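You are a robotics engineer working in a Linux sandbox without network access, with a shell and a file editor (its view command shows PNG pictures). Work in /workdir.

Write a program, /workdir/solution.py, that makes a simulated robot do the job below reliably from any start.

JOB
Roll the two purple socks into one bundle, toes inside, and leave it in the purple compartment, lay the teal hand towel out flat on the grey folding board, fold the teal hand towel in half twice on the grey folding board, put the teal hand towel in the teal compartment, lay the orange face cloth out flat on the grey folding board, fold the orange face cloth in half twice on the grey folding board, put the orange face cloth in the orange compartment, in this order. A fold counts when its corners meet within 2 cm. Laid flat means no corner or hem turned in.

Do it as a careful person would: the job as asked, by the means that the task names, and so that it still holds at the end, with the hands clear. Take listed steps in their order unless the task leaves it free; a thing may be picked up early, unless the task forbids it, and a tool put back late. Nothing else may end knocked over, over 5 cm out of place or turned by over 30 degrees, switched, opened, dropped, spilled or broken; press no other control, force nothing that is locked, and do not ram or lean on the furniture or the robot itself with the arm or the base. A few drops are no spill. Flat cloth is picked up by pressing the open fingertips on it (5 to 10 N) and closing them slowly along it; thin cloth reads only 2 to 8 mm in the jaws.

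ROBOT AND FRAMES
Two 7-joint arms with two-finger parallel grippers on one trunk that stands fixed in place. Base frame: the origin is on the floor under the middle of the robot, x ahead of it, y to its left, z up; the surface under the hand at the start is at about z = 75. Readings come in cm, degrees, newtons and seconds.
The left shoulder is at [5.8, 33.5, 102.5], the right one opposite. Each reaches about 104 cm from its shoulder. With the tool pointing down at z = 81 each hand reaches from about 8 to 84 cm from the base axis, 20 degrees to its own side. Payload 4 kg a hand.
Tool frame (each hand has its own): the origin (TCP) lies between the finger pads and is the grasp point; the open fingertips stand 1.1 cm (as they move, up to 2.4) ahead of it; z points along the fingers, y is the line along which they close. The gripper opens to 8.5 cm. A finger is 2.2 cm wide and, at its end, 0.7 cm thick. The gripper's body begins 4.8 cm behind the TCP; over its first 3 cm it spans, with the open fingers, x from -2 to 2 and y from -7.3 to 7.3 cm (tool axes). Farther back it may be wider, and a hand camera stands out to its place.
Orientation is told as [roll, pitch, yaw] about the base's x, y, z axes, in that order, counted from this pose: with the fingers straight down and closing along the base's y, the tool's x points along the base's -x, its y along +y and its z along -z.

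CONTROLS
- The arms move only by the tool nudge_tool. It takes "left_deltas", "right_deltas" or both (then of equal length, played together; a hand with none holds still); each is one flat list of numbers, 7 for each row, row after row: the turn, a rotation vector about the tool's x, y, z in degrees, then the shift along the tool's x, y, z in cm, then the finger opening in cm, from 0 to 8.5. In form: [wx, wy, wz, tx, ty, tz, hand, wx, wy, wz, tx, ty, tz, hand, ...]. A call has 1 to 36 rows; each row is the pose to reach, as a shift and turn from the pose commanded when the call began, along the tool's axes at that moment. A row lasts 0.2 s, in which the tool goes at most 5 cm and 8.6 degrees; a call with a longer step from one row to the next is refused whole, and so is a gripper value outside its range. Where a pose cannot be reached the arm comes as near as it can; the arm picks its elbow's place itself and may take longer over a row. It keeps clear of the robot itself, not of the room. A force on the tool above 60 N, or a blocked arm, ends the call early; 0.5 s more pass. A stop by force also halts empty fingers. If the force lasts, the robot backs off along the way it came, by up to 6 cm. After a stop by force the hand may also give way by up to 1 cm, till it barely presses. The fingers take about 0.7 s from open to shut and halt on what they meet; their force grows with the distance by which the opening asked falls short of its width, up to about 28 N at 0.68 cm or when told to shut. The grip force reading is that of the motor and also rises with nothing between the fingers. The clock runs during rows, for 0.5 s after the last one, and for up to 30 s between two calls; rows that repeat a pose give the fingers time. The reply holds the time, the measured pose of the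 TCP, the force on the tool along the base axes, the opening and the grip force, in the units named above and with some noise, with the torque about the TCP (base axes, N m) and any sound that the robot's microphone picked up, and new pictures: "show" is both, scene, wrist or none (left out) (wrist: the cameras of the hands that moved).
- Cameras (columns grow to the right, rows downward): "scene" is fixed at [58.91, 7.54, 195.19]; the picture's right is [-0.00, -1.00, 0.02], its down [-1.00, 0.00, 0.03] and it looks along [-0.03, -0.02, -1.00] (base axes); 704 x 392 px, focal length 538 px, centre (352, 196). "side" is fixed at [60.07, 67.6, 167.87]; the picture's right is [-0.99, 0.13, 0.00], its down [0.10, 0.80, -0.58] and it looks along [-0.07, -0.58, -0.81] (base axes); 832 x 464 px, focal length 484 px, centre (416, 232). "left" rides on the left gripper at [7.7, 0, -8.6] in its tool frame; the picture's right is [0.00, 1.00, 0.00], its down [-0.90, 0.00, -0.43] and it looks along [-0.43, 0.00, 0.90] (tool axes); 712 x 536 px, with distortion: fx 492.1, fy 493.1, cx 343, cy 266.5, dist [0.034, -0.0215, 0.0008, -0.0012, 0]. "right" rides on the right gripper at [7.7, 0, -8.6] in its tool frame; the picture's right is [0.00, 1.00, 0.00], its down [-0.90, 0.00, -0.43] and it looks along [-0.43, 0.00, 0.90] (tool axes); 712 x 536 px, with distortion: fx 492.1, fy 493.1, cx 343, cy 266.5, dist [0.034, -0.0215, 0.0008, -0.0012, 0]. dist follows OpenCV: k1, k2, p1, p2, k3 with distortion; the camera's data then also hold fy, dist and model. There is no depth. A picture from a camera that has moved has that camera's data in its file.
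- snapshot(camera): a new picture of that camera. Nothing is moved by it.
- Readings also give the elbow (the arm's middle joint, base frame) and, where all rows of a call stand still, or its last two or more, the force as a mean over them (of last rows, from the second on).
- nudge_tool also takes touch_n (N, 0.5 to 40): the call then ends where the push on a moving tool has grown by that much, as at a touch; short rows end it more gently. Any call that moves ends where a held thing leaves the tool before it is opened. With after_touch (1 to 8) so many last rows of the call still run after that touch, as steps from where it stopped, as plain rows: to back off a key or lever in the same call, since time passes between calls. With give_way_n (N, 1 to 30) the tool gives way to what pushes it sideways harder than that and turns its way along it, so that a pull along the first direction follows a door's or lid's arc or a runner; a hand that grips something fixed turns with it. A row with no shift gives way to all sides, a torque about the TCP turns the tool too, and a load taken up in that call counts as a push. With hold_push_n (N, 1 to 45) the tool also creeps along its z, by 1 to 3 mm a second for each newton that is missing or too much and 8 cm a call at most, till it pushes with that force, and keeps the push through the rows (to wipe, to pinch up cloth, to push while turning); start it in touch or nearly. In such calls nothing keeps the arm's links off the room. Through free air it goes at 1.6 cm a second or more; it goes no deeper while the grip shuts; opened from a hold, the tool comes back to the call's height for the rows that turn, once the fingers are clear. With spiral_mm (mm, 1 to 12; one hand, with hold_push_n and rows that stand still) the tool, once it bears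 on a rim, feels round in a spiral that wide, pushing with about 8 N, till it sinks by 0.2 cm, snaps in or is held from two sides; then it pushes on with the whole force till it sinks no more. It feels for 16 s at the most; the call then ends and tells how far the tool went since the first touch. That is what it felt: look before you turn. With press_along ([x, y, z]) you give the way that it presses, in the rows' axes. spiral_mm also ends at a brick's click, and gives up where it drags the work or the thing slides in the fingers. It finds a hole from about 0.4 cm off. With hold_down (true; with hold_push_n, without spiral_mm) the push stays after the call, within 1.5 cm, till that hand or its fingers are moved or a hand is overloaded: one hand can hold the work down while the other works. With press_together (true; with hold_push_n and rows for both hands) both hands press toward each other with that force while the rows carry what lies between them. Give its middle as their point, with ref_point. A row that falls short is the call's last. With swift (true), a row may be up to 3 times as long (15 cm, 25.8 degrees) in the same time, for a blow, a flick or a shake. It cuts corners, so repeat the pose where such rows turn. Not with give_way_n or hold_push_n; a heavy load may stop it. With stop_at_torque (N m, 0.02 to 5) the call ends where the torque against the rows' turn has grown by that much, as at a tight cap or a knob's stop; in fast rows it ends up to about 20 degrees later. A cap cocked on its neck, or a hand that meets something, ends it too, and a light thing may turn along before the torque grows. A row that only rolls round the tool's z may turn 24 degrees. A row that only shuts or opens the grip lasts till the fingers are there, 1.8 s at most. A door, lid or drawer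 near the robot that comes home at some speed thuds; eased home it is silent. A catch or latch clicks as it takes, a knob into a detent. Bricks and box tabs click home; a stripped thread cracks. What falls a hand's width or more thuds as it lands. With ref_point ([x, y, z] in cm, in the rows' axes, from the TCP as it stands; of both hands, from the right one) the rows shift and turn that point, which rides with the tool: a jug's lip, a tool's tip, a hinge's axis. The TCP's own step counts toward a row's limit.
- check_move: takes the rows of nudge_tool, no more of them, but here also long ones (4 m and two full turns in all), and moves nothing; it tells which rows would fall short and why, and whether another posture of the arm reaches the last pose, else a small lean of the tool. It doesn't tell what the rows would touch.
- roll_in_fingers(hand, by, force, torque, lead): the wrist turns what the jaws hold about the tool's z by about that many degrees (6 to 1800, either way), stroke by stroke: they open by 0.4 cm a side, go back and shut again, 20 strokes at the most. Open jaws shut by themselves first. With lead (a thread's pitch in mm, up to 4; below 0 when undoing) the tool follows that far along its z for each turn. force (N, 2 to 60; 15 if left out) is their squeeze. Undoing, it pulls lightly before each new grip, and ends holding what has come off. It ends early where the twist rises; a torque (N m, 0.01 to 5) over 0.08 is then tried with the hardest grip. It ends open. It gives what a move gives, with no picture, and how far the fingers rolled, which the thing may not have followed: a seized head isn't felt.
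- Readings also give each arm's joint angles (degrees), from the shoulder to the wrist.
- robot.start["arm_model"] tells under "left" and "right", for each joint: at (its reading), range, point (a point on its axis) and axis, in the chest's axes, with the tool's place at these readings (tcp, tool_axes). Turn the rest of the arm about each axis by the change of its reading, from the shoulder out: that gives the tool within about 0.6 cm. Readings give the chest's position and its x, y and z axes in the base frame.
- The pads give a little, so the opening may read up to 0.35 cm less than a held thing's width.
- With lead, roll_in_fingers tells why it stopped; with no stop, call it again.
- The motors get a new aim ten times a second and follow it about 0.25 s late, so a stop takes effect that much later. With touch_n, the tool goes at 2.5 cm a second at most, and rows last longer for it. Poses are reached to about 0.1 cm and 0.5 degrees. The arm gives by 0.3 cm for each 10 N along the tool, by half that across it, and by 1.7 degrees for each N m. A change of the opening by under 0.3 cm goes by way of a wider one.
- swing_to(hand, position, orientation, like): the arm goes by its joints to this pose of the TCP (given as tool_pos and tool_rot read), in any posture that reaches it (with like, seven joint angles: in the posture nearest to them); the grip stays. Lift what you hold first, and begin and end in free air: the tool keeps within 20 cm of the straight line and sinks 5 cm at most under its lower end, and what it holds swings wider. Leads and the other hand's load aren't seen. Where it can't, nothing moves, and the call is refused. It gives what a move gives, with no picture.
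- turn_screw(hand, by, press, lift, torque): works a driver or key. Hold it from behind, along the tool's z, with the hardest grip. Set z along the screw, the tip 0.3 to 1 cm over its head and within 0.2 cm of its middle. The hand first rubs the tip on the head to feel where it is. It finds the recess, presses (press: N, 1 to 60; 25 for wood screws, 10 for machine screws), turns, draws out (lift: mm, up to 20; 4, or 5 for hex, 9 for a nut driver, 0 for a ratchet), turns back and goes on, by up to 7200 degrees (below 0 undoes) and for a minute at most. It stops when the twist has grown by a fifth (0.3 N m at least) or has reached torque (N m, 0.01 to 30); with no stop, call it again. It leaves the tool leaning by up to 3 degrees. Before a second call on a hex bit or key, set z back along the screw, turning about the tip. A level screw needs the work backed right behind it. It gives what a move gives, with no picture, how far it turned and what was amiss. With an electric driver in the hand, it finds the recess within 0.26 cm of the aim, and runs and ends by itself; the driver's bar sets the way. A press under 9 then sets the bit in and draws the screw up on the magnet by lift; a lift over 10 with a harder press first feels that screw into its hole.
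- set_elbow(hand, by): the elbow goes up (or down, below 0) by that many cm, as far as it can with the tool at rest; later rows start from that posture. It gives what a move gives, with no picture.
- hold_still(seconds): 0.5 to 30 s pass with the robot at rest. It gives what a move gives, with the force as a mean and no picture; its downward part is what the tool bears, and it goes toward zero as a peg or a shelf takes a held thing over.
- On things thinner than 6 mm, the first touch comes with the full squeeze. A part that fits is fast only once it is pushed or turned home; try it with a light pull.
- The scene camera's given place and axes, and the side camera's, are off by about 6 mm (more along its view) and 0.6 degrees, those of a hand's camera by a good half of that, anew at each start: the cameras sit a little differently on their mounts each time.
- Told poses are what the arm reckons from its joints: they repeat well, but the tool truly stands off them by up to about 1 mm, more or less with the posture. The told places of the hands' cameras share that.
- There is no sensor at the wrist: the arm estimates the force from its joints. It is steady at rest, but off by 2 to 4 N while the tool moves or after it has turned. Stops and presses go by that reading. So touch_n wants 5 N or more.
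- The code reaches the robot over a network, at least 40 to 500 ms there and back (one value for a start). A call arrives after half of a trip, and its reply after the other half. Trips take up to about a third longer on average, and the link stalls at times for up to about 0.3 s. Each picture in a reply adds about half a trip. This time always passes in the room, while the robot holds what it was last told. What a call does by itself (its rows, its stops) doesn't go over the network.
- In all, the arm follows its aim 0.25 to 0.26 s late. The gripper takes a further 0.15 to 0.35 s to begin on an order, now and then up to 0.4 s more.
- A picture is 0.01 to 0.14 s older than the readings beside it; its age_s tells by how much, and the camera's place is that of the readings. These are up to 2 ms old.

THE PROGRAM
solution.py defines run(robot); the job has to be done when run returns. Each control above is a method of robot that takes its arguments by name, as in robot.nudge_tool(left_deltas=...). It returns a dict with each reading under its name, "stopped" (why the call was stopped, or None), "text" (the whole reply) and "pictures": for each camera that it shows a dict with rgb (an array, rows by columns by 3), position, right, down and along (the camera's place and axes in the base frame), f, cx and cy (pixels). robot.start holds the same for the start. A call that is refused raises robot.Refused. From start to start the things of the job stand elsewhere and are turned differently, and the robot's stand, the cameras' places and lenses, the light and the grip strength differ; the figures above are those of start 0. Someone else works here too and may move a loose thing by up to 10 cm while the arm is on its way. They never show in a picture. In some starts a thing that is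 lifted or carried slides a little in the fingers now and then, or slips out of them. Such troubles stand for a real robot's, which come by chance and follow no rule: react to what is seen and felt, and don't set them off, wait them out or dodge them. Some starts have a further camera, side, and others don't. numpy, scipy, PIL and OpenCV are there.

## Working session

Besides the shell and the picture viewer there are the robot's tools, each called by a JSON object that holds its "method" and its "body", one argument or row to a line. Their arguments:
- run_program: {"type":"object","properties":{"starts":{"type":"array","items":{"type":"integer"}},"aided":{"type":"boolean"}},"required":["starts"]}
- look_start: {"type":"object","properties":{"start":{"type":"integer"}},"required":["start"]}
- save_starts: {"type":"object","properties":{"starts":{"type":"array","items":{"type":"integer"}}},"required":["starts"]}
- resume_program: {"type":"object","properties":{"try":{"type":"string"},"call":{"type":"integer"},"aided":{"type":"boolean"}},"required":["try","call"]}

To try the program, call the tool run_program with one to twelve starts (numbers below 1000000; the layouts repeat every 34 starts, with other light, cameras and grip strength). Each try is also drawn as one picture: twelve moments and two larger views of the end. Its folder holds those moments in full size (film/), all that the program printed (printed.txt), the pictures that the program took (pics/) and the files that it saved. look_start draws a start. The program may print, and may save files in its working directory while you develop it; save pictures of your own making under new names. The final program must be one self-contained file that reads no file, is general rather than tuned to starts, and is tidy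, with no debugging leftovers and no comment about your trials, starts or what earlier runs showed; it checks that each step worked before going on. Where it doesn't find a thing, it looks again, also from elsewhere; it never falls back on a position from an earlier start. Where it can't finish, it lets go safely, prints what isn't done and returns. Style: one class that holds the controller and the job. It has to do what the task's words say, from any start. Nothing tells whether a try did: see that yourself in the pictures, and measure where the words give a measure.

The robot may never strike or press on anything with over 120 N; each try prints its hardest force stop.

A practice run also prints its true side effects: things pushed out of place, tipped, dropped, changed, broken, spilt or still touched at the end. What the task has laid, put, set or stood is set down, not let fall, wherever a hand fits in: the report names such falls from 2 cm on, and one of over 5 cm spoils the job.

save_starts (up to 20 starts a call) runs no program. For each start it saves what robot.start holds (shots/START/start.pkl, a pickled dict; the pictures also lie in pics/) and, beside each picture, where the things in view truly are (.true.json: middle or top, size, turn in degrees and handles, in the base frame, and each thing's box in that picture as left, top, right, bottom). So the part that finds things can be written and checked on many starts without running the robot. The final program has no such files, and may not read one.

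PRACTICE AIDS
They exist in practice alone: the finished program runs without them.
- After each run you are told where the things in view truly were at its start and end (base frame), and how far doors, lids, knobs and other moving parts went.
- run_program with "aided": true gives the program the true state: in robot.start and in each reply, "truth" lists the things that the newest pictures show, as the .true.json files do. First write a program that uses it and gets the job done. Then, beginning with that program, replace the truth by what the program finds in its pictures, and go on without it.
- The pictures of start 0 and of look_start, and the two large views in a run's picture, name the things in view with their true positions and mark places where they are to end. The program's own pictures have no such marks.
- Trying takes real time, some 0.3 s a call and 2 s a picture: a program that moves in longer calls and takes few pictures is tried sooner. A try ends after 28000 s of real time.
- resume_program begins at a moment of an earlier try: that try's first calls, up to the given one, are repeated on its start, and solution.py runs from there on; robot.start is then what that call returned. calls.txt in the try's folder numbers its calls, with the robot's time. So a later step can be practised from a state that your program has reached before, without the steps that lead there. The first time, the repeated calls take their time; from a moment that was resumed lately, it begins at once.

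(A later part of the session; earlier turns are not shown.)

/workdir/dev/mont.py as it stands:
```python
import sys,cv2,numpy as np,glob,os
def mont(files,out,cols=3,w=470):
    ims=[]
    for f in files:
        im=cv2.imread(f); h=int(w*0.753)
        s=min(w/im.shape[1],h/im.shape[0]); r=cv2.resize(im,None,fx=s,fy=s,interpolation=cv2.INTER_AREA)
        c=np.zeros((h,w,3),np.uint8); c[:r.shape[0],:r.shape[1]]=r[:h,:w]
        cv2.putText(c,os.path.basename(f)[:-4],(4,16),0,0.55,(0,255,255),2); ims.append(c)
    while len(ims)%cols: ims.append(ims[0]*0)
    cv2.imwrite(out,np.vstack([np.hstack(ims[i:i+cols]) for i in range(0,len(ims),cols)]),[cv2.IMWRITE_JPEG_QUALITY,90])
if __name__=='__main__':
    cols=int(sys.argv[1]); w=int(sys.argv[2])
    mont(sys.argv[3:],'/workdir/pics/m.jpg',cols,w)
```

```bash
cd /workdir/dev; python ana3.py f1 011 | cut -c1-330; echo; python ana3.py f2 011 | cut -c1-360; echo; python ana3.py stow 011 | cut -c1-260; nproc; free -g
```

```text
40t011 open 1.0 lead 1.0 push 2 L(-4.1,-1.6) R(-1.5, 0.5) | S l( 4.0,-0.8) r(-1.0,-1.4) | L(-1.9,-0.6) R(-2.3,-1.1) | S l(-0.7,-0.2) r(-1.0,-0.2) | L(-2.8,-0.6) R(-2.8,-0.9) | S r(-0.8,-0.4) | L(-2.9,-0.6) R(-2.8,-0.8) | S r(-0.8,-0.5) | L(-2.9,-0.6) R(-3.0,-0.7)
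40t031 open 0.98 lead 1.0 push 3 L( 0.2,-0.9) R( 1.2,-0.2) | S r(-2.0,-0.1) | L( 0.2,-0.9) R( 0.0, 0.4) | S r(-1.7,-0.7) | L( 0.2,-0.9) R(-1.1, 0.6) | S r(-1.5,-0.9) | L( 0.2,-0.9) R(-1.6, 0.8) | S r(-1.4,-1.0) | L( 0.2,-0.9) R(-2.5, 0.5)
40o060 open 0.97 lead 1.0 push 2 L(-0.3,-0.5) R(-0.9,-0.6) | S l( 0.7,-0.3) r( 0.9,-0.1) | L(-0.4,-0.5) R(-0.2,-0.7)
41t025 open 0.98 lead 1.0 push 3 L( 1.5,-1.4) R( 0.2,-1.6) | S l(-1.4, 0.1) | L( 1.0,-1.1) R( 0.3,-1.6) | S l(-0.7,-0.3) | L( 0.7,-1.2) R( 0.3,-1.6)
41o048 open 1.0 lead 0.5 push 2 L(-4.2,-1.2) R(-3.9, 0.4) | S l( 3.6,-0.2) r( 3.3,-0.6) | L(-2.8, 0.2) R(-3.5,-0.1) | S l( 0.7,-0.6) | L(-2.6, 0.0) R(-3.5,-0.1) | S l( 0.4,-0.6) | L(-2.7,-0.1) R(-3.5,-0.1) | S l( 0.6,-0.4) | L(-2.7,-0.2) R(-3.5,-0.1)
41o068 open 0.98 lead 0.5 push 3 L(-1.0,-0.7) R( 0.8,-0.8) | S l( 1.4, 0.1) r(-0.7, 0.5) | L(-0.8,-0.4) R( 0.4,-0.4)
42t013 open 0.99 lead 0.5 push 2 L(-3.8,-1.3) R(-3.8,-0.8) | S l( 4.1,-0.8) r( 3.1, 0.7) | L(-2.8,-0.4) R(-3.5,-0.9)
42t031 open 0.99 lead 1.0 push 2 L(-0.7,-1.4) R( 1.0,-0.9) | S l( 0.8, 0.8) r(-1.2,-0.1) | L(-0.4,-1.0) R( 0.6,-0.6) | S r(-0.7,-0.6) | L(-0.4,-1.0) R( 0.7,-0.8)
42o071 open 1.0 lead 1.0 push 3 L(-0.5,-1.7) R( 0.3,-0.4) | S r(-0.9,-0.3) | L(-0.4,-1.7) R(-0.5,-0.4) | S r( 0.9,-0.0) | L(-0.5,-1.7) R( 0.3,-0.5) | S r(-0.6,-0.4) | L(-0.5,-1.6) R(-0.2,-0.8)
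42o086 open 0.98 lead 0.5 push 2 L(-0.1,-0.8) R(-0.0,-0.5) | S l( 0.4, 0.6) r(-0.6, 1.0) | L(-0.0,-0.5) R(-0.3, 0.2)
43t015 open 0.99 lead 1.0 push 3 L(-0.4,-1.4) R(-0.5,-1.2) | S l( 0.6, 0.4) r(-0.5,-1.4) | L(-1.1,-2.7) R(-0.1,-1.8) | S l( 1.2, 1.6) | L( 0.0,-1.3) R(-0.1,-1.7) | S r(-0.6,-0.4) | L(-0.5,-1.9) R(-0.5,-2.0) | S l( 0.4, 0.8) r(-0.0,-1.8) | L(-1.4,-3.5) R( 0.9,-2.6)
43t029 open 0.99 lead 1.0 push 3 L( 0.0,-1.1) R(-1.6,-1.0) | S r( 1.9,-1.6) | L(-0.1,-1.4) R(-1.0,-1.4) | S l( 1.0, 0.4) | L( 0.9,-1.0) R(-1.1,-1.1) | S l(-0.9, 0.0) | L(-0.3,-1.0) R(-1.1,-1.1)
43o055 open 1.0 lead 0.5 push 2 L(-1.8,-1.3) R(-0.1,-0.9) | S l( 0.8, 0.4) | L(-0.9,-0.7) R(-0.4,-0.5) | S r( 0.7,-0.4) | L(-1.1,-1.0) R(-0.0,-0.9)
44t012 open 0.97 lead 1.0 push 2 L( 0.3,-0.6) R(-1.0,-1.3) | S r(-0.5, 0.5) | L( 0.3,-0.6) R(-1.9,-0.4)
44o037 open 1.0 lead 0.5 push 2 L(-1.1,-0.6) R(-0.6,-0.5) | S l( 1.2,-0.1) r(-0.7,-1.2) | L(-0.6,-0.5) R(-0.8,-1.4)
45t014 open 0.99 lead 0.5 push 3 L( 0.2,-0.9) R(-0.0, 0.2) | S r(-1.2,-1.2) | L( 0.3,-1.1) R(-0.4,-0.2)
45o040 open 0.99 lead 1.0 push 2 L(-3.1,-2.3) R(-0.4,-1.2) | S l( 2.2, 0.8) r( 1.2, 0.6) | L(-3.1,-1.8) R( 0.3,-1.3)
45o055 open 0.99 lead 0.5 push 3 L( 0.9,-0.5) R(15.7,12.6) | S l(-1.1,-0.3) | L( 0.7,-0.8) R(15.5,12.7) | S l(-0.8,-0.1) | L( 0.7,-1.0) R(15.1,13.0) | S l(-0.9, 0.1) | L( 0.8,-1.0) R(14.5,13.4) | S l(-1.0, 0.4) | L( 0.7,-1.1) R(13.9,13.9)
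46t021 open 0.98 lead 1.0 push 3 L( 1.4,-0.5) R( 0.2,-0.6) | S l(-1.6,-0.7) | L( 1.5,-0.4) R( 0.2,-0.6) | S l(-1.4,-0.6) | L( 1.1,-0.4) R( 0.2,-0.5) | S l(-0.9,-0.7) | L( 0.4,-1.0) R( 0.3,-0.5)
46o074 open 1.0 lead 0.5 push 3 L(-0.9,-0.6) R( 0.3,-0.7) | S l( 1.0,-0.1) | L( 0.0,-0.3) R( 0.2,-0.7)
47t014 open 0.96 lead 1.0 push 3 L(-1.1,-1.2) R(-2.3,-0.3) | S l( 1.8, 0.2) r( 1.3,-1.5) | L(-0.9,-1.0) R(-0.9,-1.5) | S l( 0.7, 0.9) | L(-0.8,-0.7) R(-1.4,-0.7) | S r( 0.1,-1.0) | L(-1.3,-1.5) R(-1.1,-1.1)
47o042 open 1.0 lead 0.5 push 3 L(-2.4,-0.2) R(-0.4, 0.0) | S l( 2.4,-0.7) r( 0.7,-0.3) | L(-1.8, 0.0) R( 0.2,-0.3)
48t013 open 1.0 lead 0.5 push 2 L(-0.9,-0.5) R(-0.7, 0.1) | S l( 0.9, 0.0) r( 0.5,-1.0) | L(-0.4,-0.4) R(-0.5, 0.0)
48t037 open 0.99 lead 0.5 push 2 L(-0.1,-0.4) R(-0.8, 0.3)
48o066 open 1.0 lead 1.0 push 3 L(-3.0,-1.5) R(-1.0,-0.5) | S l( 1.7, 0.4) r( 1.0,-1.6) | L(-1.8,-1.6) R(-0.4,-1.3) | S l( 0.5, 0.5) | L(-1.5,-1.3) R(-0.4,-1.1) | S r( 0.6,-0.8) | L(-2.5,-2.1) R(-0.1,-1.9) | S l( 1.2, 1.0) | L(-1.3,-1.2) R(-0.4,-1.0)
52t037 open 0.99 lead 0.5 push 3 L( 0.5,-0.4) R(-1.9, 0.5) | S r( 1.8,-1.2) | L( 0.5,-0.5) R(-1.5, 0.2)
52o059 open 1.0 lead 1.0 push 3 L(-0.9,-0.7) R(-1.8,-0.7) | S l( 1.4,-0.3) r( 1.9,-0.2) | L(-0.5,-0.8) R(-1.9,-0.8)
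53t015 open 0.99 lead 0.5 push 3 L(-1.0,-0.8) R(-2.1,-0.7) | S r( 2.3,-0.2) | L(-1.0,-0.8) R(-0.9,-1.2)
53o052 open 1.0 lead 1.0 push 3 L(-1.6,-1.6) R(-1.4,-1.0) | S l( 1.7, 0.5) r( 1.6,-0.2) | L(-1.5,-1.1) R(-0.8,-1.0) | S r(-0.8,-0.5) | L(-1.5,-1.2) R(-1.1,-1.1)

40t011 no put
40t031 3.6 2.2 5.5 o0.7 L( 0.2,-0.9) R(-2.5, 0.5) p3 s2 ( 0.0, 0.0)(-2.9, 0.1)(-2.2,-2.4)(-2.7,-1.7) | S( 0.5, 2.0) | ( 0.1, 0.5)(-2.9, 1.0)(-2.4,-1.3)(-2.8, 0.1)
40o060 3.6 1.6 2.2 o0.7 L(-0.4,-0.5) R(-0.2,-0.7) p2 s2 ( 0.0, 0.0)(-0.5,-1.0)(-0.5,-2.1)(-0.1,-1.1) | S(-0.2, 1.6) | (-0.1, 0.1)(-0.6,-0.4)(-0.7,-0.9)(-0.7, 0.7)
41t025 3.0 1.0 2.2 o0.7 L( 0.7,-1.2) R( 0.3,-1.6) p3 s2 (-0.1,-0.1)( 0.2,-1.9)( 0.2,-1.7)(-0.7,-1.1)
41o048 3.6 1.6 2.2 o0.7 L(-2.7,-0.2) R(-3.5,-0.1) p2 s2 ( 0.1,-0.1)(-3.5,-0.3)(-4.1,-2.2)(-0.2, 0.8) | S(-4.0,-0.4) | ( 0.1,-0.1)(-5.6,-0.1)(-7.6,-2.1)(-4.6, 0.8) | S(-3.6, 1.1) | ( 0.0, 0.0)(-6.5, 0.2)(-12.1, 0.9)(-9.2, 3.5)
41o068 3.0 1.6 5.5 o0.7 L(-0.8,-0.4) R( 0.4,-0.4) p3 s3 ( 0.0,-0.1)(-0.3,-1.0)(-0.7,-2.2)( 0.5,-1.6) | S(-0.8, 1.4) | ( 0.0, 0.0)(-1.1, 0.2)(-1.7,-0.8)(-0.7, 0.1) | S(-0.6, 0.0) | ( 0.0, 0.0)(-1.4, 0.2)(-2.2,-0.7)(-1.8, 0.5)
42t013 3.0 1.6 3.5 o0.7 L(-2.8,-0.4) R(-3.5,-0.9) p2 s2 ( 0.0, 0.1)(-3.5,-1.3)(-3.2,-1.9)(-0.5,-0.9)
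42t031 3.6 1.6 5.5 o0.7 L(-0.4,-1.0) R( 0.7,-0.8) p2 s2 ( 0.0,-0.1)( 0.6,-1.1)( 0.6,-2.2)(-0.0,-1.5) | S( 0.2, 1.4) | (-0.1,-0.1)( 0.6,-0.8)( 0.4,-1.4)(-0.2,-0.3)
42o071 3.0 1.6 2.2 o0.4 L(-0.5,-1.6) R(-0.2,-0.8) p3 s2 (-0.0,-0.2)(-0.3,-0.7)( 0.2,-1.6)( 0.0, 0.4)
42o086 3.0 1.0 3.5 o0.7 L(-0.0,-0.5) R(-0.3, 0.2) p2 s2 ( 0.0, 0.0)(-0.8,-0.4)(-0.2,-2.4)(-0.6,-1.9) | S( 0.1, 2.4) | ( 0.0, 0.3)(-0.9, 1.1)(-0.5,-1.1)(-0.8, 0.3)
43t029 3.0 1.0 2.2 o0.6 L(-0.3,-1.0) R(-1.1,-1.1) p3 s3 ( 0.0,-0.1)(-0.9,-1.8)(-1.1,-2.0)(-1.3,-0.8)
43o055 3.6 1.6 5.5 o1.0 L(-1.1,-1.0) R(-0.0,-0.9) p2 s2 ( 0.0, 0.0)(-0.0,-1.0)(-0.0,-2.3)( 1.2, 0.7) | S(-1.0,-0.7) | ( 0.0,-0.1)(-0.1,-1.1)(-0.2,-2.4)(-0.3,-0.2)
44t012 3.0 1.0 2.2 o0.5 L( 0.3,-0.6) R(-1.9,-0.4) p2 s2 ( 0.0, 0.0)(-1.8,-1.0)(-1.6,-2.6)(-2.2,-0.8) | S( 0.5, 1.0) | ( 0.0, 0.0)(-1.8,-0.9)(-1.6,-2.5)(-2.1,-0.6) | S( 0.6, 0.8) | ( 0.2, 0.3)(-1.6,-0.6)(-1.4,-2.3)(-1.9,-0.2)
44o037 3.0 1.6 2.2 o0.6 L(-0.6,-0.5) R(-0.8,-1.4) p2 s2 ( 0.0,-0.1)(-1.2,-1.7)(-1.3,-2.2)(-0.3,-1.0)
45t014 3.0 1.0 2.2 o0.7 L( 0.3,-1.1) R(-0.4,-0.2) p3 s2 (-0.1,-0.2)(-0.4,-0.7)(-1.0,-1.4)(-1.3,-0.3) | S( 1.2, 0.2) | ( 0.5,-0.1)( 0.2,-0.5)(-0.6,-1.3)(-0.9,-0.5) | S( 1.2, 0.6) | ( 1.3, 0.3)( 0.8,-0.4)(-0.2,-1.3)(-0.5,-0.5)
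45o040 3.0 1.0 2.2 o0.5 L(-3.1,-1.8) R( 0.3,-1.3) p2 s3 ( 0.0,-0.1)( 0.1,-1.4)( 0.3,-1.0)( 4.1,-0.9) | S(-4.0,-1.0) | (-0.1,-0.1)(-3.3,-0.5)(-4.2,-0.3)(-1.8,-0.6)
45o055 3.0 1.0 3.5 o0.4 L( 0.7,-1.1) R(13.9,13.9) p3 s3 ( 0.1,-0.1)(13.7,12.2)( 2.0,-1.4)(-0.8, 0.1)
46t021 3.0 1.0 3.5 o0.8 L( 0.4,-1.0) R( 0.3,-0.5) p3 s3 (-0.1, 0.0)( 0.1,-0.5)( 0.4,-1.2)( 0.0,-0.4)
46o074 3.6 1.6 2.2 o0.8 L( 0.0,-0.3) R( 0.2,-0.7) p3 s3 ( 0.0,-0.1)(-0.1,-1.4)( 0.1,-2.5)( 0.3,-1.9) | S(-0.3, 2.2) | ( 0.0,-0.1)(-0.4,-0.4)(-0.4,-0.5)(-0.2, 0.5)
47t014 3.0 1.6 2.2 o0.7 L(-1.3,-1.5) R(-1.1,-1.1) p3 s2 ( 0.1,-0.1)(-1.2,-1.4)(-1.8,-1.8)(-0.3,-1.8) | S(-1.6, 1.5) | ( 0.0, 0.0)(-1.9,-0.9)(-3.6,-0.7)(-2.3,-0.4) | S(-1.2,-0.0) | ( 0.0, 0.0)(-1.9,-0.9)(-3.8,-0.6)(-2.8,-0.4) | S(-0.6, 0.2) | ( 0.0, 0.0)(-1.9,-0.9)(-3.9,-0.4)(-3.1,-0.4)
47o042 3.6 1.6 3.5 o0.6 L(-1.8, 0.0) R( 0.2,-0.3) p3 s2 ( 0.0,-0.1)( 0.1,-0.4)( 0.3,-3.3)( 2.1, 0.1) | S(-2.2, 0.2) | ( 0.0,-0.1)(-1.1, 0.0)(-1.1,-2.8)( 0.2, 0.1)
48t013 3.0 1.6 5.5 o0.6 L(-0.4,-0.4) R(-0.5, 0.0) p2 s2 (-0.1, 0.7)(-0.9, 0.7)(-0.2,-2.8)( 0.0,-1.9) | S(-1.0, 2.2) | (-0.7, 1.8)(-1.9, 2.7)(-1.8,-0.7)(-1.6, 0.2) | S( 1.2, 0.4) | (-0.6, 1.9)(-1.4, 2.6)(-1.4,-0.7)(-1.2, 0.3)
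48t037 3.6 1.6 3.5 o0.7 L(-0.1,-0.4) R(-0.8, 0.3) p2 s3 ( 0.0,-0.1)(-1.4, 0.1)(-1.2,-1.7)(-1.6,-1.1) | S( 1.3, 2.4) | ( 0.1, 0.0)(-1.1, 1.1)(-1.0,-0.5)(-1.3, 2.5) | S(-0.9,-1.4) | ( 0.1, 0.0)(-1.2, 0.5)(-1.1,-1.6)(-2.1, 0.1) | S( 1.6, 0.2) | ( 0.1, 0.0)(-1.0, 0.5)(-1.0,-1.6)(-1.5, 0.3)
48o066 3.0 1.0 2.2 o0.7 L(-1.3,-1.2) R(-0.4,-1.0) p3 s2 ( 0.0, 0.1)(-0.5,-0.8)(-0.5,-3.9)( 1.0,-4.0) | S(-1.8, 3.4) | (-1.1, 2.7)(-2.2, 2.6)(-2.7,-0.3)(-1.6,-0.5)
52t037 3.0 1.0 3.5 o0.4 L( 0.5,-0.5) R(-1.5, 0.2) p3 s3 ( 0.0,-0.1)(-2.0, 0.4)(-1.4,-1.4)(-2.4, 0.6)
52o059 3.6 2.2 2.2 o0.7 L(-0.5,-0.8) R(-1.9,-0.8) p3 s3 ( 0.0, 0.0)(-2.0,-1.0)(-2.4,-1.9)(-1.8,-0.6) | S(-0.2, 1.2) | (-0.1, 0.0)(-2.3,-0.5)(-2.8,-0.7)(-2.3, 0.7)
53t015 3.6 1.6 5.5 o0.6 L(-1.0,-0.8) R(-0.9,-1.2) p3 s3 ( 0.0,-0.1)(-1.1,-1.6)(-1.5,-1.9)(-1.1, 0.4) | S(-0.0,-0.6) | ( 0.0,-0.2)(-1.1,-1.6)(-1.5,-2.0)(-1.2,-0.3)
53o052 3.0 1.6 3.5 o0.5 L(-1.5,-1.2) R(-1.1,-1.1) p3 s2 (-0.1,-0.1)(-1.7,-1.1)(-1.5,-1.2)(-0.7, 0.5) | S(-0.4,-0.6) | (-0.1,-0.1)(-1.8,-1.3)(-1.9,-1.4)(-1.4, 0.1)

40t031 2.4 4 o0.8 0.8 before ( 0.7, 0.4)(-2.3, 0.8)(-1.8,-1.5)(-2.2,-0.1) 3.1 put 4.6 after ( 0.1, 1.8)(-2.6, 1.5)(-2.4,-1.0)(-2.2,-0.3) 3.8
40o060 3.2 4 o1.1 1.1 before (-1.6,-1.2)(-2.1,-1.7)(-2.2,-2.2)(-2.2,-0.6) 1.6 put 1.8 after (-2.1,-0.4)(-2.3,-1.5)(-2.2,-2.4)(-2.0,-0.9) 2.0
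41t025 2.4 5.5 o1.0 1.0 before (-1.4,-0.9)(-1.1,-2.7)(-1.1,-2.5)(-2.0,-1.9) 1.8 put 1.5 after (-1.1,-0.7)(-1.6,-2.3)(-1.4,-2.2)(-1.6,-2.7) 2.1
41o068 3.2 4 o1.2 1.2 before (-0.8,-1.5)(-2.2,-1.3)(-3.0,-2.2)(-2.6,-1.0) 2.3 put 2.1 after ( 1.9,-2.3)(-1.1,-2.3)(-2.5,-2.9)(-2.2,-1.2) 4.4
42t031 3.2 4 o1.0 1.0 before (-3.0,-0.5)(-2.3,-1.3)(-2.5,-1.9)(-3.1,-0.7) 1.4 put 3.7 after ( 2.5,-2.5)(-1.7,-1.7)(-2.5,-2.8)(-3.4,-2.5) 5.9
42o086 3.2 5.5 o1.0 0.9 before (-2.0,-0.6)(-2.8, 0.2)(-2.5,-2.0)(-2.8,-0.6) 2.2 put 12.5 after ( 1.7, 9.1)(-2.1,-0.7)(-2.2,-2.8)(-2.8,-1.8) 12.5
43t029 2.4 4 o1.1 1.1 before (-0.5,-0.3)(-1.4,-2.0)(-1.6,-2.2)(-1.8,-1.0) 2.2 put 2.3 after (-0.1, 0.4)(-1.5,-1.5)(-1.1,-2.3)(-1.5,-2.0) 2.9
43o055 3.2 5.5 o1.3 1.3 before (-2.0,-0.3)(-2.1,-1.3)(-2.2,-2.6)(-2.3,-0.4) 2.3 put 2.8 after (-0.8,-0.5)(-1.4,-2.0)(-2.7,-2.6)(-3.1,-1.3) 2.8
44t012 3.2 5.5 o1.2 1.1 before (-0.5, 0.0)(-2.3,-0.9)(-2.1,-2.6)(-2.6,-0.5) 3.0 put 2.7 after ( 0.4,-0.8)(-1.3,-2.0)(-1.2,-3.7)(-2.4,-2.2) 3.3
44o037 3.2 4 o1.0 1.0 before (-0.9,-0.4)(-2.1,-2.0)(-2.2,-2.5)(-1.2,-1.3) 2.5 put 2.3 after (-0.2,-0.6)(-1.2,-2.2)(-2.1,-3.4)(-1.4,-1.8) 3.4
45t014 3.2 5.5 o1.2 1.2 before (-0.7,-1.5)(-1.2,-2.2)(-2.2,-3.1)(-2.5,-2.3) 2.2 put 2.5 after ( 0.4,-2.0)(-0.7,-2.5)(-1.6,-3.9)(-2.1,-3.9) 3.1
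45o055 2.4 4 o0.8 0.7 before (-2.0,-0.7)(11.6,11.6)(-0.0,-2.0)(-2.9,-0.5) 18.9 put 19.1 after ( 0.2,-2.4)(15.1, 6.0)(-1.8,-3.0)(-2.8,-1.2) 19.3
46t021 2.4 5.5 o0.9 0.8 before (-2.2,-0.6)(-2.0,-1.1)(-1.7,-1.8)(-2.1,-1.0) 1.3 put 15.3 after (12.3, 4.4)(-1.4,-1.0)(-1.7,-2.4)(-2.1,-2.6) 16.0
46o074 3.2 5.5 o1.2 1.1 before (-2.2,-1.9)(-2.6,-2.2)(-2.5,-2.3)(-2.4,-1.3) 1.0 put 1.3 after (-0.7,-1.9)(-2.0,-2.7)(-2.3,-3.1)(-3.0,-1.6) 2.3
47t014 2.4 4 o0.8 0.7 before ( 1.6,-0.9)(-0.3,-1.8)(-2.3,-1.3)(-1.5,-1.3) 3.9 put 3.7 after ( 0.0, 1.0)(-1.8,-0.1)(-2.7,-2.1)(-1.3,-2.3) 4.1
47o042 3.2 4 o0.9 0.9 before (-1.5, 0.3)(-2.6, 0.4)(-2.6,-2.4)(-1.3, 0.5) 3.2 put 2.4 after (-0.2,-0.1)(-1.2,-1.3)(-2.2,-2.6)(-0.8,-1.3) 3.2
48t037 2.4 4 o0.9 0.9 before (-0.8,-0.3)(-1.9, 0.2)(-1.9,-1.9)(-2.4,-0.0) 2.1 put 2.0 after ( 0.2,-0.4)(-1.4,-0.1)(-1.3,-2.1)(-1.5,-1.5) 2.3
48o066 3.2 5.5 o1.1 1.0 before (-1.1, 0.9)(-2.2, 0.8)(-2.7,-2.1)(-1.6,-2.3) 3.4 put 3.2 after ( 0.2,-0.2)(-1.3,-1.0)(-2.6,-2.4)(-1.5,-2.7) 3.6
52t037 3.2 4 o1.1 1.1 before (-0.4,-1.3)(-2.4,-0.8)(-1.8,-2.6)(-2.8,-0.6) 2.5 put 1.7 after ( 1.6,-2.2)(-0.7,-1.9)(-0.3,-3.6)(-1.8,-2.8) 3.5
52o059 2.4 5.5 o0.8 0.8 before ( 1.1,-1.3)(-1.1,-1.8)(-1.6,-2.0)(-1.1,-0.6) 2.8 put 1.8 after (-1.3, 0.7)(-2.4,-0.7)(-2.3,-1.5)(-1.7,-0.6) 2.4
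53t015 2.4 4 o1.0 1.0 before (-0.1,-0.5)(-1.2,-1.9)(-1.6,-2.3)(-1.3,-0.6) 2.3 put 2.1 after ( 0.4,-0.3)(-1.7,-1.1)(-1.8,-1.4)(-1.3,-0.7) 2.5
53o052 2.4 4 o0.9 0.9 before (-0.2,-0.7)(-1.9,-1.9)(-2.0,-2.0)(-1.5,-0.5) 2.2 put 1.9 after (-0.2,-0.9)(-1.7,-1.8)(-1.0,-2.6)(-0.9,-1.6) 1.9
2
               total        used        free      shared  buff/cache   available
Mem:               3           0           3           0           0           3
Swap:              0           0           0
```

```bash
cd /workdir/dev; cat e5.py e6.py e7.py; ls ../runs | sed 's/_start.*//' | uniq -c
```

```text
def draw(rng):
    c = lambda *a: a[rng.integers(len(a))]
    def one(): return dict(depth=c(2.4, 3.1), spare=0.8, cant=c(0, 5), drift=c(1, 1, .4), height=c(.8, 1.6), shift=c(0, 1), sweep=c(0, 2), open=3.5, short=0.0)
    lay = one(); lay['height'] -= .3
    return dict(lay=lay, first=one(),
                second=dict(depth=c(3.2, 4.4), spare=1.0, cant=c(0, 9), drift=c(1, .4), height=c(1.6, 2.6), shift=c(0, 1), sweep=c(0, 2), open=4.5, short=0.0, aside=c(4.0, 5.8)),
                stow=dict(depth=c(2.5, 3.8), spare=1.0, cant=c(0, 12), drift=c(0, .5), height=c(.6, 1.5), lean=c(0, 20), short=2.0))
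def cycle(s, colour, rng, times, limit):
    s.what = colour; s.P = draw(rng); s.stage = 'fetch'; s.fetch(colour)
    for i in range(times):
        s.stage = 'flat'; K = s.flatten(colour); s.log('P', s.P)
        s.stage = 'f1'
        if s.fold_first(colour, K):
            s.look(0.9); K = box(s.cloth(colour)); s.log('box', K[:, :2].ravel()); s.stage = 'f2'
            if s.fold_second(colour, K):
                s.look(1.2); K = box(s.cloth(colour)); s.log('box', K[:, :2].ravel())
                if i == times - 1 or s.state['clock'] > limit:
                    s.stage = 'stow'; s.stow_cloth(colour, K); return
        s.P = draw(rng)
def run(robot):
    s = Dev(robot); k = which(robot); rng = np.random.default_rng(k + 500)
    try:
        s.survey(); s.find_sorter()
        if k in (1, 19, 23):
            s.stage = 'socks'; s.stow_socks(*s.roll_socks(*s.stack_socks())); cycle(s, 'teal' if k != 23 else 'orange', rng, 1, 0)
        else:
            s.clear(); cycle(s, 'teal' if k in (5, 7, 8, 10, 18) else 'orange', rng, 3, 260)
    except Exception: s.log(traceback.format_exc())
def draw(rng):
    c = lambda *a: a[rng.integers(len(a))]
    return dict(lay=dict(depth=2.4, drift=c(1, .5), height=c(.5, 1.0), shift=1, end=-13.0),
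                first=dict(depth=c(2.1, 2.5), cant=4, drift=c(1, .5), height=c(.8, 1.2), short=0.2),
                second=dict(depth=c(2.6, 3.3, 4.3), cant=c(6, 12), drift=c(1, .4), height=c(1.5, 2.0), lean=c(0, 28), short=0.0, aside=5.0),
                stow=dict(depth=c(3.0, 4.2), drift=c(0, .5), height=1.0, lift=c(4.2, 6.5), lean=c(10, 22), short=1.2), fix=(c(0, 0, 1), c(0, 1), c(3, 6)))
def true_corners(s): return np.array(s.true()[0]['c'])
def spreadof(c): return np.linalg.norm(c[:, None, :2] - c[None, :, :2], axis=-1).max()
def cycle(s, colour, rng):
    s.stage = 'flat'; K = s.flatten(colour); s.log('P', s.P); c0 = true_corners(s)
    order = [int(np.argmin(np.linalg.norm(c0 - k, axis=1))) for k in K]
    s.stage = 'f1'
    if not s.fold_first(colour, K): return False
    aims = (K[0] + vec(2, -1.5, 0), K[1] + vec(2, 1.5, 0))
    s.look(1.0, aims, 36); K1 = box(s.cloth(colour)); s.log('box', K1[:, :2].ravel())
    c = true_corners(s)[order]; e = [at(c[0] - c[3], 0), at(c[1] - c[2], 0)]; i = int(length(e[1]) > length(e[0]))
    s.log('F1ERR', e[0][:2], e[1][:2])
    if length(e[i]) > 4: return False
    if s.P['fix'][0] or length(e[i]) > 1.3:
        s.stage = 'x1'; s.log('STROKE', i, e[i][:2], s.P['fix'][2]); s.stroke(at(c[3 - i], 0) + vec(3, 3 * (2 * i - 1), 0), e[i], 0.9, s.P['fix'][2])
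        s.look(1.0, aims, 36); K1 = box(s.cloth(colour)); c = true_corners(s)[order]; s.log('F1ERR', (c[0] - c[3])[:2], (c[1] - c[2])[:2])
    s.stage = 'f2'
    if not s.fold_second(colour, K1): return False
    aims = (K[0] + vec(2, -1, 0), (K1[0] + K1[2]) / 2 - vec(0, 1.5, 0))
    s.look(1.5, aims, 32); K2 = box(s.cloth(colour)); s.log('box', K2[:, :2].ravel())
    c = true_corners(s)[order][[0, 3, 2, 1]]; s.log('F2ERR', (c[1:] - c[0])[:, :2].ravel(), 'spread %.2f' % spreadof(c))
    if spreadof(c) > 6: return False
    if s.P['fix'][1] or spreadof(c) > 2.5:
        e = at(c[:2].mean(0) - c[2:].mean(0), 0); e = e if length(e) > .6 else vec(0, .8, 0)
        s.stage = 'x2'; s.log('STROKE', e[:2], s.P['fix'][2]); s.stroke(at(c[3], 0) + vec(3.5, -3, 0), e, 1.8, s.P['fix'][2])
        s.look(1.5, aims, 32); K2 = box(s.cloth(colour)); c = true_corners(s)[order][[0, 3, 2, 1]]; s.log('F2ERR', (c[1:] - c[0])[:, :2].ravel(), 'spread %.2f' % spreadof(c))
    s.stage = 'stow'
    if not s.stow_cloth(colour, K2): return False
    c = true_corners(s)[order][[0, 3, 2, 1]]; s.log('STOWERR', (c[1:] - c[0])[:, :2].ravel(), 'spread %.2f' % spreadof(c), 'at', c[0])
    return True
def run(robot):
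    s = Dev(robot); rng = np.random.default_rng(int(abs(robot.start['pictures']['scene']['position'][1]) * 100))
    try:
        s.survey(); s.find_sorter(); s.clear()
        for colour in ('teal', 'orange')[::1 if rng.random() < .6 else -1]:
            if s.state['clock'] > 480: break
            s.what = colour; s.P = draw(rng); s.stage = 'fetch'; s.fetch(colour)
            while not cycle(s, colour, rng) and s.state['clock'] < 520: s.P = draw(rng)
    except Exception: s.log(traceback.format_exc())
def true_corners(s): return np.array(s.true()[0]['c'])
def spreadof(c): return np.linalg.norm(c[:, None, :2] - c[None, :, :2], axis=-1).max()
def draw(rng):
    c = lambda *a: a[rng.integers(len(a))]
    return dict(lay=dict(depth=2.4, drift=1, height=.7, shift=1, end=-12.5), first=dict(depth=2.7, drift=1), lead=0.9,
                second=dict(depth=3.6, cant=8, short=0.0, aside=3.0), stow=dict(depth=2.7))
def folds(s, colour, K):
    c0 = true_corners(s); order = [int(np.argmin(np.linalg.norm(c0 - k, axis=1))) for k in K]; s.order = order
    s.stage = 'f1'; lead = vec(0, -s.P['lead'], 0); s.log('P', s.P)
    if not s.fold_first(colour, K, lead): return False
    got = s.true_up_first(colour, K, lead)
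    if not got: return False
    s.stage = 'f2'
    if not s.fold_second(colour, *got, 1): return False
    packet, gap = s.true_up_second(colour, got[1][1], 1)
    if gap > 5: return False
    s.stage = 'stow'
    if not s.stow_cloth(colour, packet, 1): return False
    c = true_corners(s)[order][[1, 2, 3, 0]]; s.log('STOWERR', (c[1:] - c[0])[:, :2].ravel(), 'spread %.2f' % spreadof(c), 'at', c[0])
    return True
def resumed(s):
    for n, t in TABLE.items():
        for clock, colour in t['clocks'].items():
            if abs(clock - s.state['clock']) < .12:
                b = s.tr['grey folding boardT'][0]; s.axes = turn(UP, wrap(b['yaw'] + 90 - t['dyaw'])); s.origin = np.array(b['top']) - s.axes @ t['err']
                s.mount = dict(left=np.array(t['mount'][:6]), right=np.array(t['mount'][6:])); s.bins = {c: np.c_[np.reshape(k, (4, 2)), np.zeros(4)] for c, k in t['bins'].items()}
                for h in HANDS: s.balance(h)
                s.what = colour; s.log('RESUMED', n, colour, time.strftime('%X')); return colour
def run(robot):
    s = Dev(robot); rng = np.random.default_rng(0)
    try:
        colour = resumed(s); s.P = draw(rng); s.chart(HANDS, 0.5); s.stage = 'flat'; s.save_plan('look')
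        folds(s, colour, box(s.cloth(colour))); s.log('END', time.strftime('%X'))
    except Exception: s.log(traceback.format_exc())
      1 003
      4 004
      5 005
      6 006
     12 007
     12 008
      1 009
      1 010
     12 011
```

```bash
cd /workdir/runs; ls 011_start46 | grep -v '^c' | tr '\n' ' '; grep -n "CLOTH\|FLAT\|DONE\|SURVEY\|BIN purple" 011_start46/log.txt | cut -c1-100; cd ../dev; python mont.py 3 520 $(ls ../runs/011_start46/d*f2put_left.jpg ../runs/011_start46/d*stowpinched_right.jpg ../runs/011_start46/d*stowput_right.jpg ../runs/011_start46/d*stowhanging_side.jpg  2>/dev/null)
```

```text
d001_at.png d002_at.png d003_stacklook.png d004_stacklook.png d005_sstowat.png d006_sstowat.png d007_flatlook.png d008_fetchat.png d009_fetchat.png d010_flatlook.png d011_flatlook.png d012_flatlook.png d013_flatlook.png d014_flatlook.png d015_flatlook.png d016_flatlook.png d017_flatlook.png d018_flatlook.png d019_flatlook.png d020_flatlook.png d021_flatlook.png d022_f1pinched_right.jpg d023_f1pinched_left.jpg d024_f1put_right.jpg d025_f1put_left.jpg d026_f1look.png d027_f1look.png d028_f1look.png d029_f1look.png d030_f2pinched_left.jpg d031_f2put_left.jpg d032_f2at.png d033_stowpinched_right.jpg d034_stowhanging_scene.jpg d035_stowhanging_right.jpg d036_stowput_scene.jpg d037_stowput_right.jpg d038_stowat.png d039_flatlook.png d040_fetchat.png d041_fetchat.png d042_flatlook.png d043_flatlook.png d044_failed_right.jpg d045_failed_left.jpg d046_flatlook.png d047_flatlook.png d048_failed_right.jpg d049_failed_left.jpg d050_flatlook.png d051_flatlook.png d052_failed_right.jpg d053_failed_left.jpg d054_flatlook.png d055_flatlook.png d056_failed_right.jpg d057_failed_left.jpg d058_flatlook.png d059_failed_right.jpg d060_failed_left.jpg d061_flatlook.png d062_flatlook.png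 d063_flatlook.png d064_failed_right.jpg d065_failed_left.jpg d066_flatlook.png d067_flatlook.png d068_failed_right.jpg d069_failed_left.jpg d070_flatlook.png d071_failed_right.jpg d072_failed_left.jpg d073_flatlook.png d074_flatlook.png d075_f1pinched_right.jpg d076_f1pinched_left.jpg d077_f1put_right.jpg d078_f1put_left.jpg d079_f1look.png d080_f1look.png d081_f2pinched_left.jpg d082_f2put_left.jpg d083_f2at.png d084_f2at.png d085_stowpinched_right.jpg d086_stowhanging_scene.jpg d087_stowhanging_right.jpg d088_stowput_scene.jpg d089_stowput_right.jpg d090_stowat.png data.jsonl film film.png log.txt pics printed.txt solution.py 13:[ 41.0   55 #11] SURVEY score 1.14 fit [0.82, 0.2, 1.69, 18.49, 21.44, 0.08, 0.21, 0.17, -0.0, -0
22:[ 46.2   66 #14] BIN purple [ -9.7 -48.9] [-17.7 -42.1 -17.7 -55.8  -1.6 -55.6  -1.6 -41.9]
84:[201.1 2343 #65] CLOTH teal
264:[536.7 3767 #175] FLAT teal P {'lead': 1.0, 'second': {'depth': 3.0, 'cant': 8, 'short': 1.0, 'a
341:[638.8 4050 #214] DONE teal
342:[638.8 4050 #214] CLOTH orange
451:[815.9 4717 #278] FLAT orange P {'lead': 1.0, 'second': {'depth': 3.6, 'cant': 8, 'short': 1.6, 
530:[935.6 5118 #325] FLAT orange P {'lead': 0.5, 'second': {'depth': 3.6, 'cant': 8, 'short': 2.2, 
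565:[985.8 5288 #345] FLAT orange P {'lead': 0.5, 'second': {'depth': 3.6, 'cant': 8, 'short': 1.6, 
629:[1066.7 5584 #376] DONE orange
```

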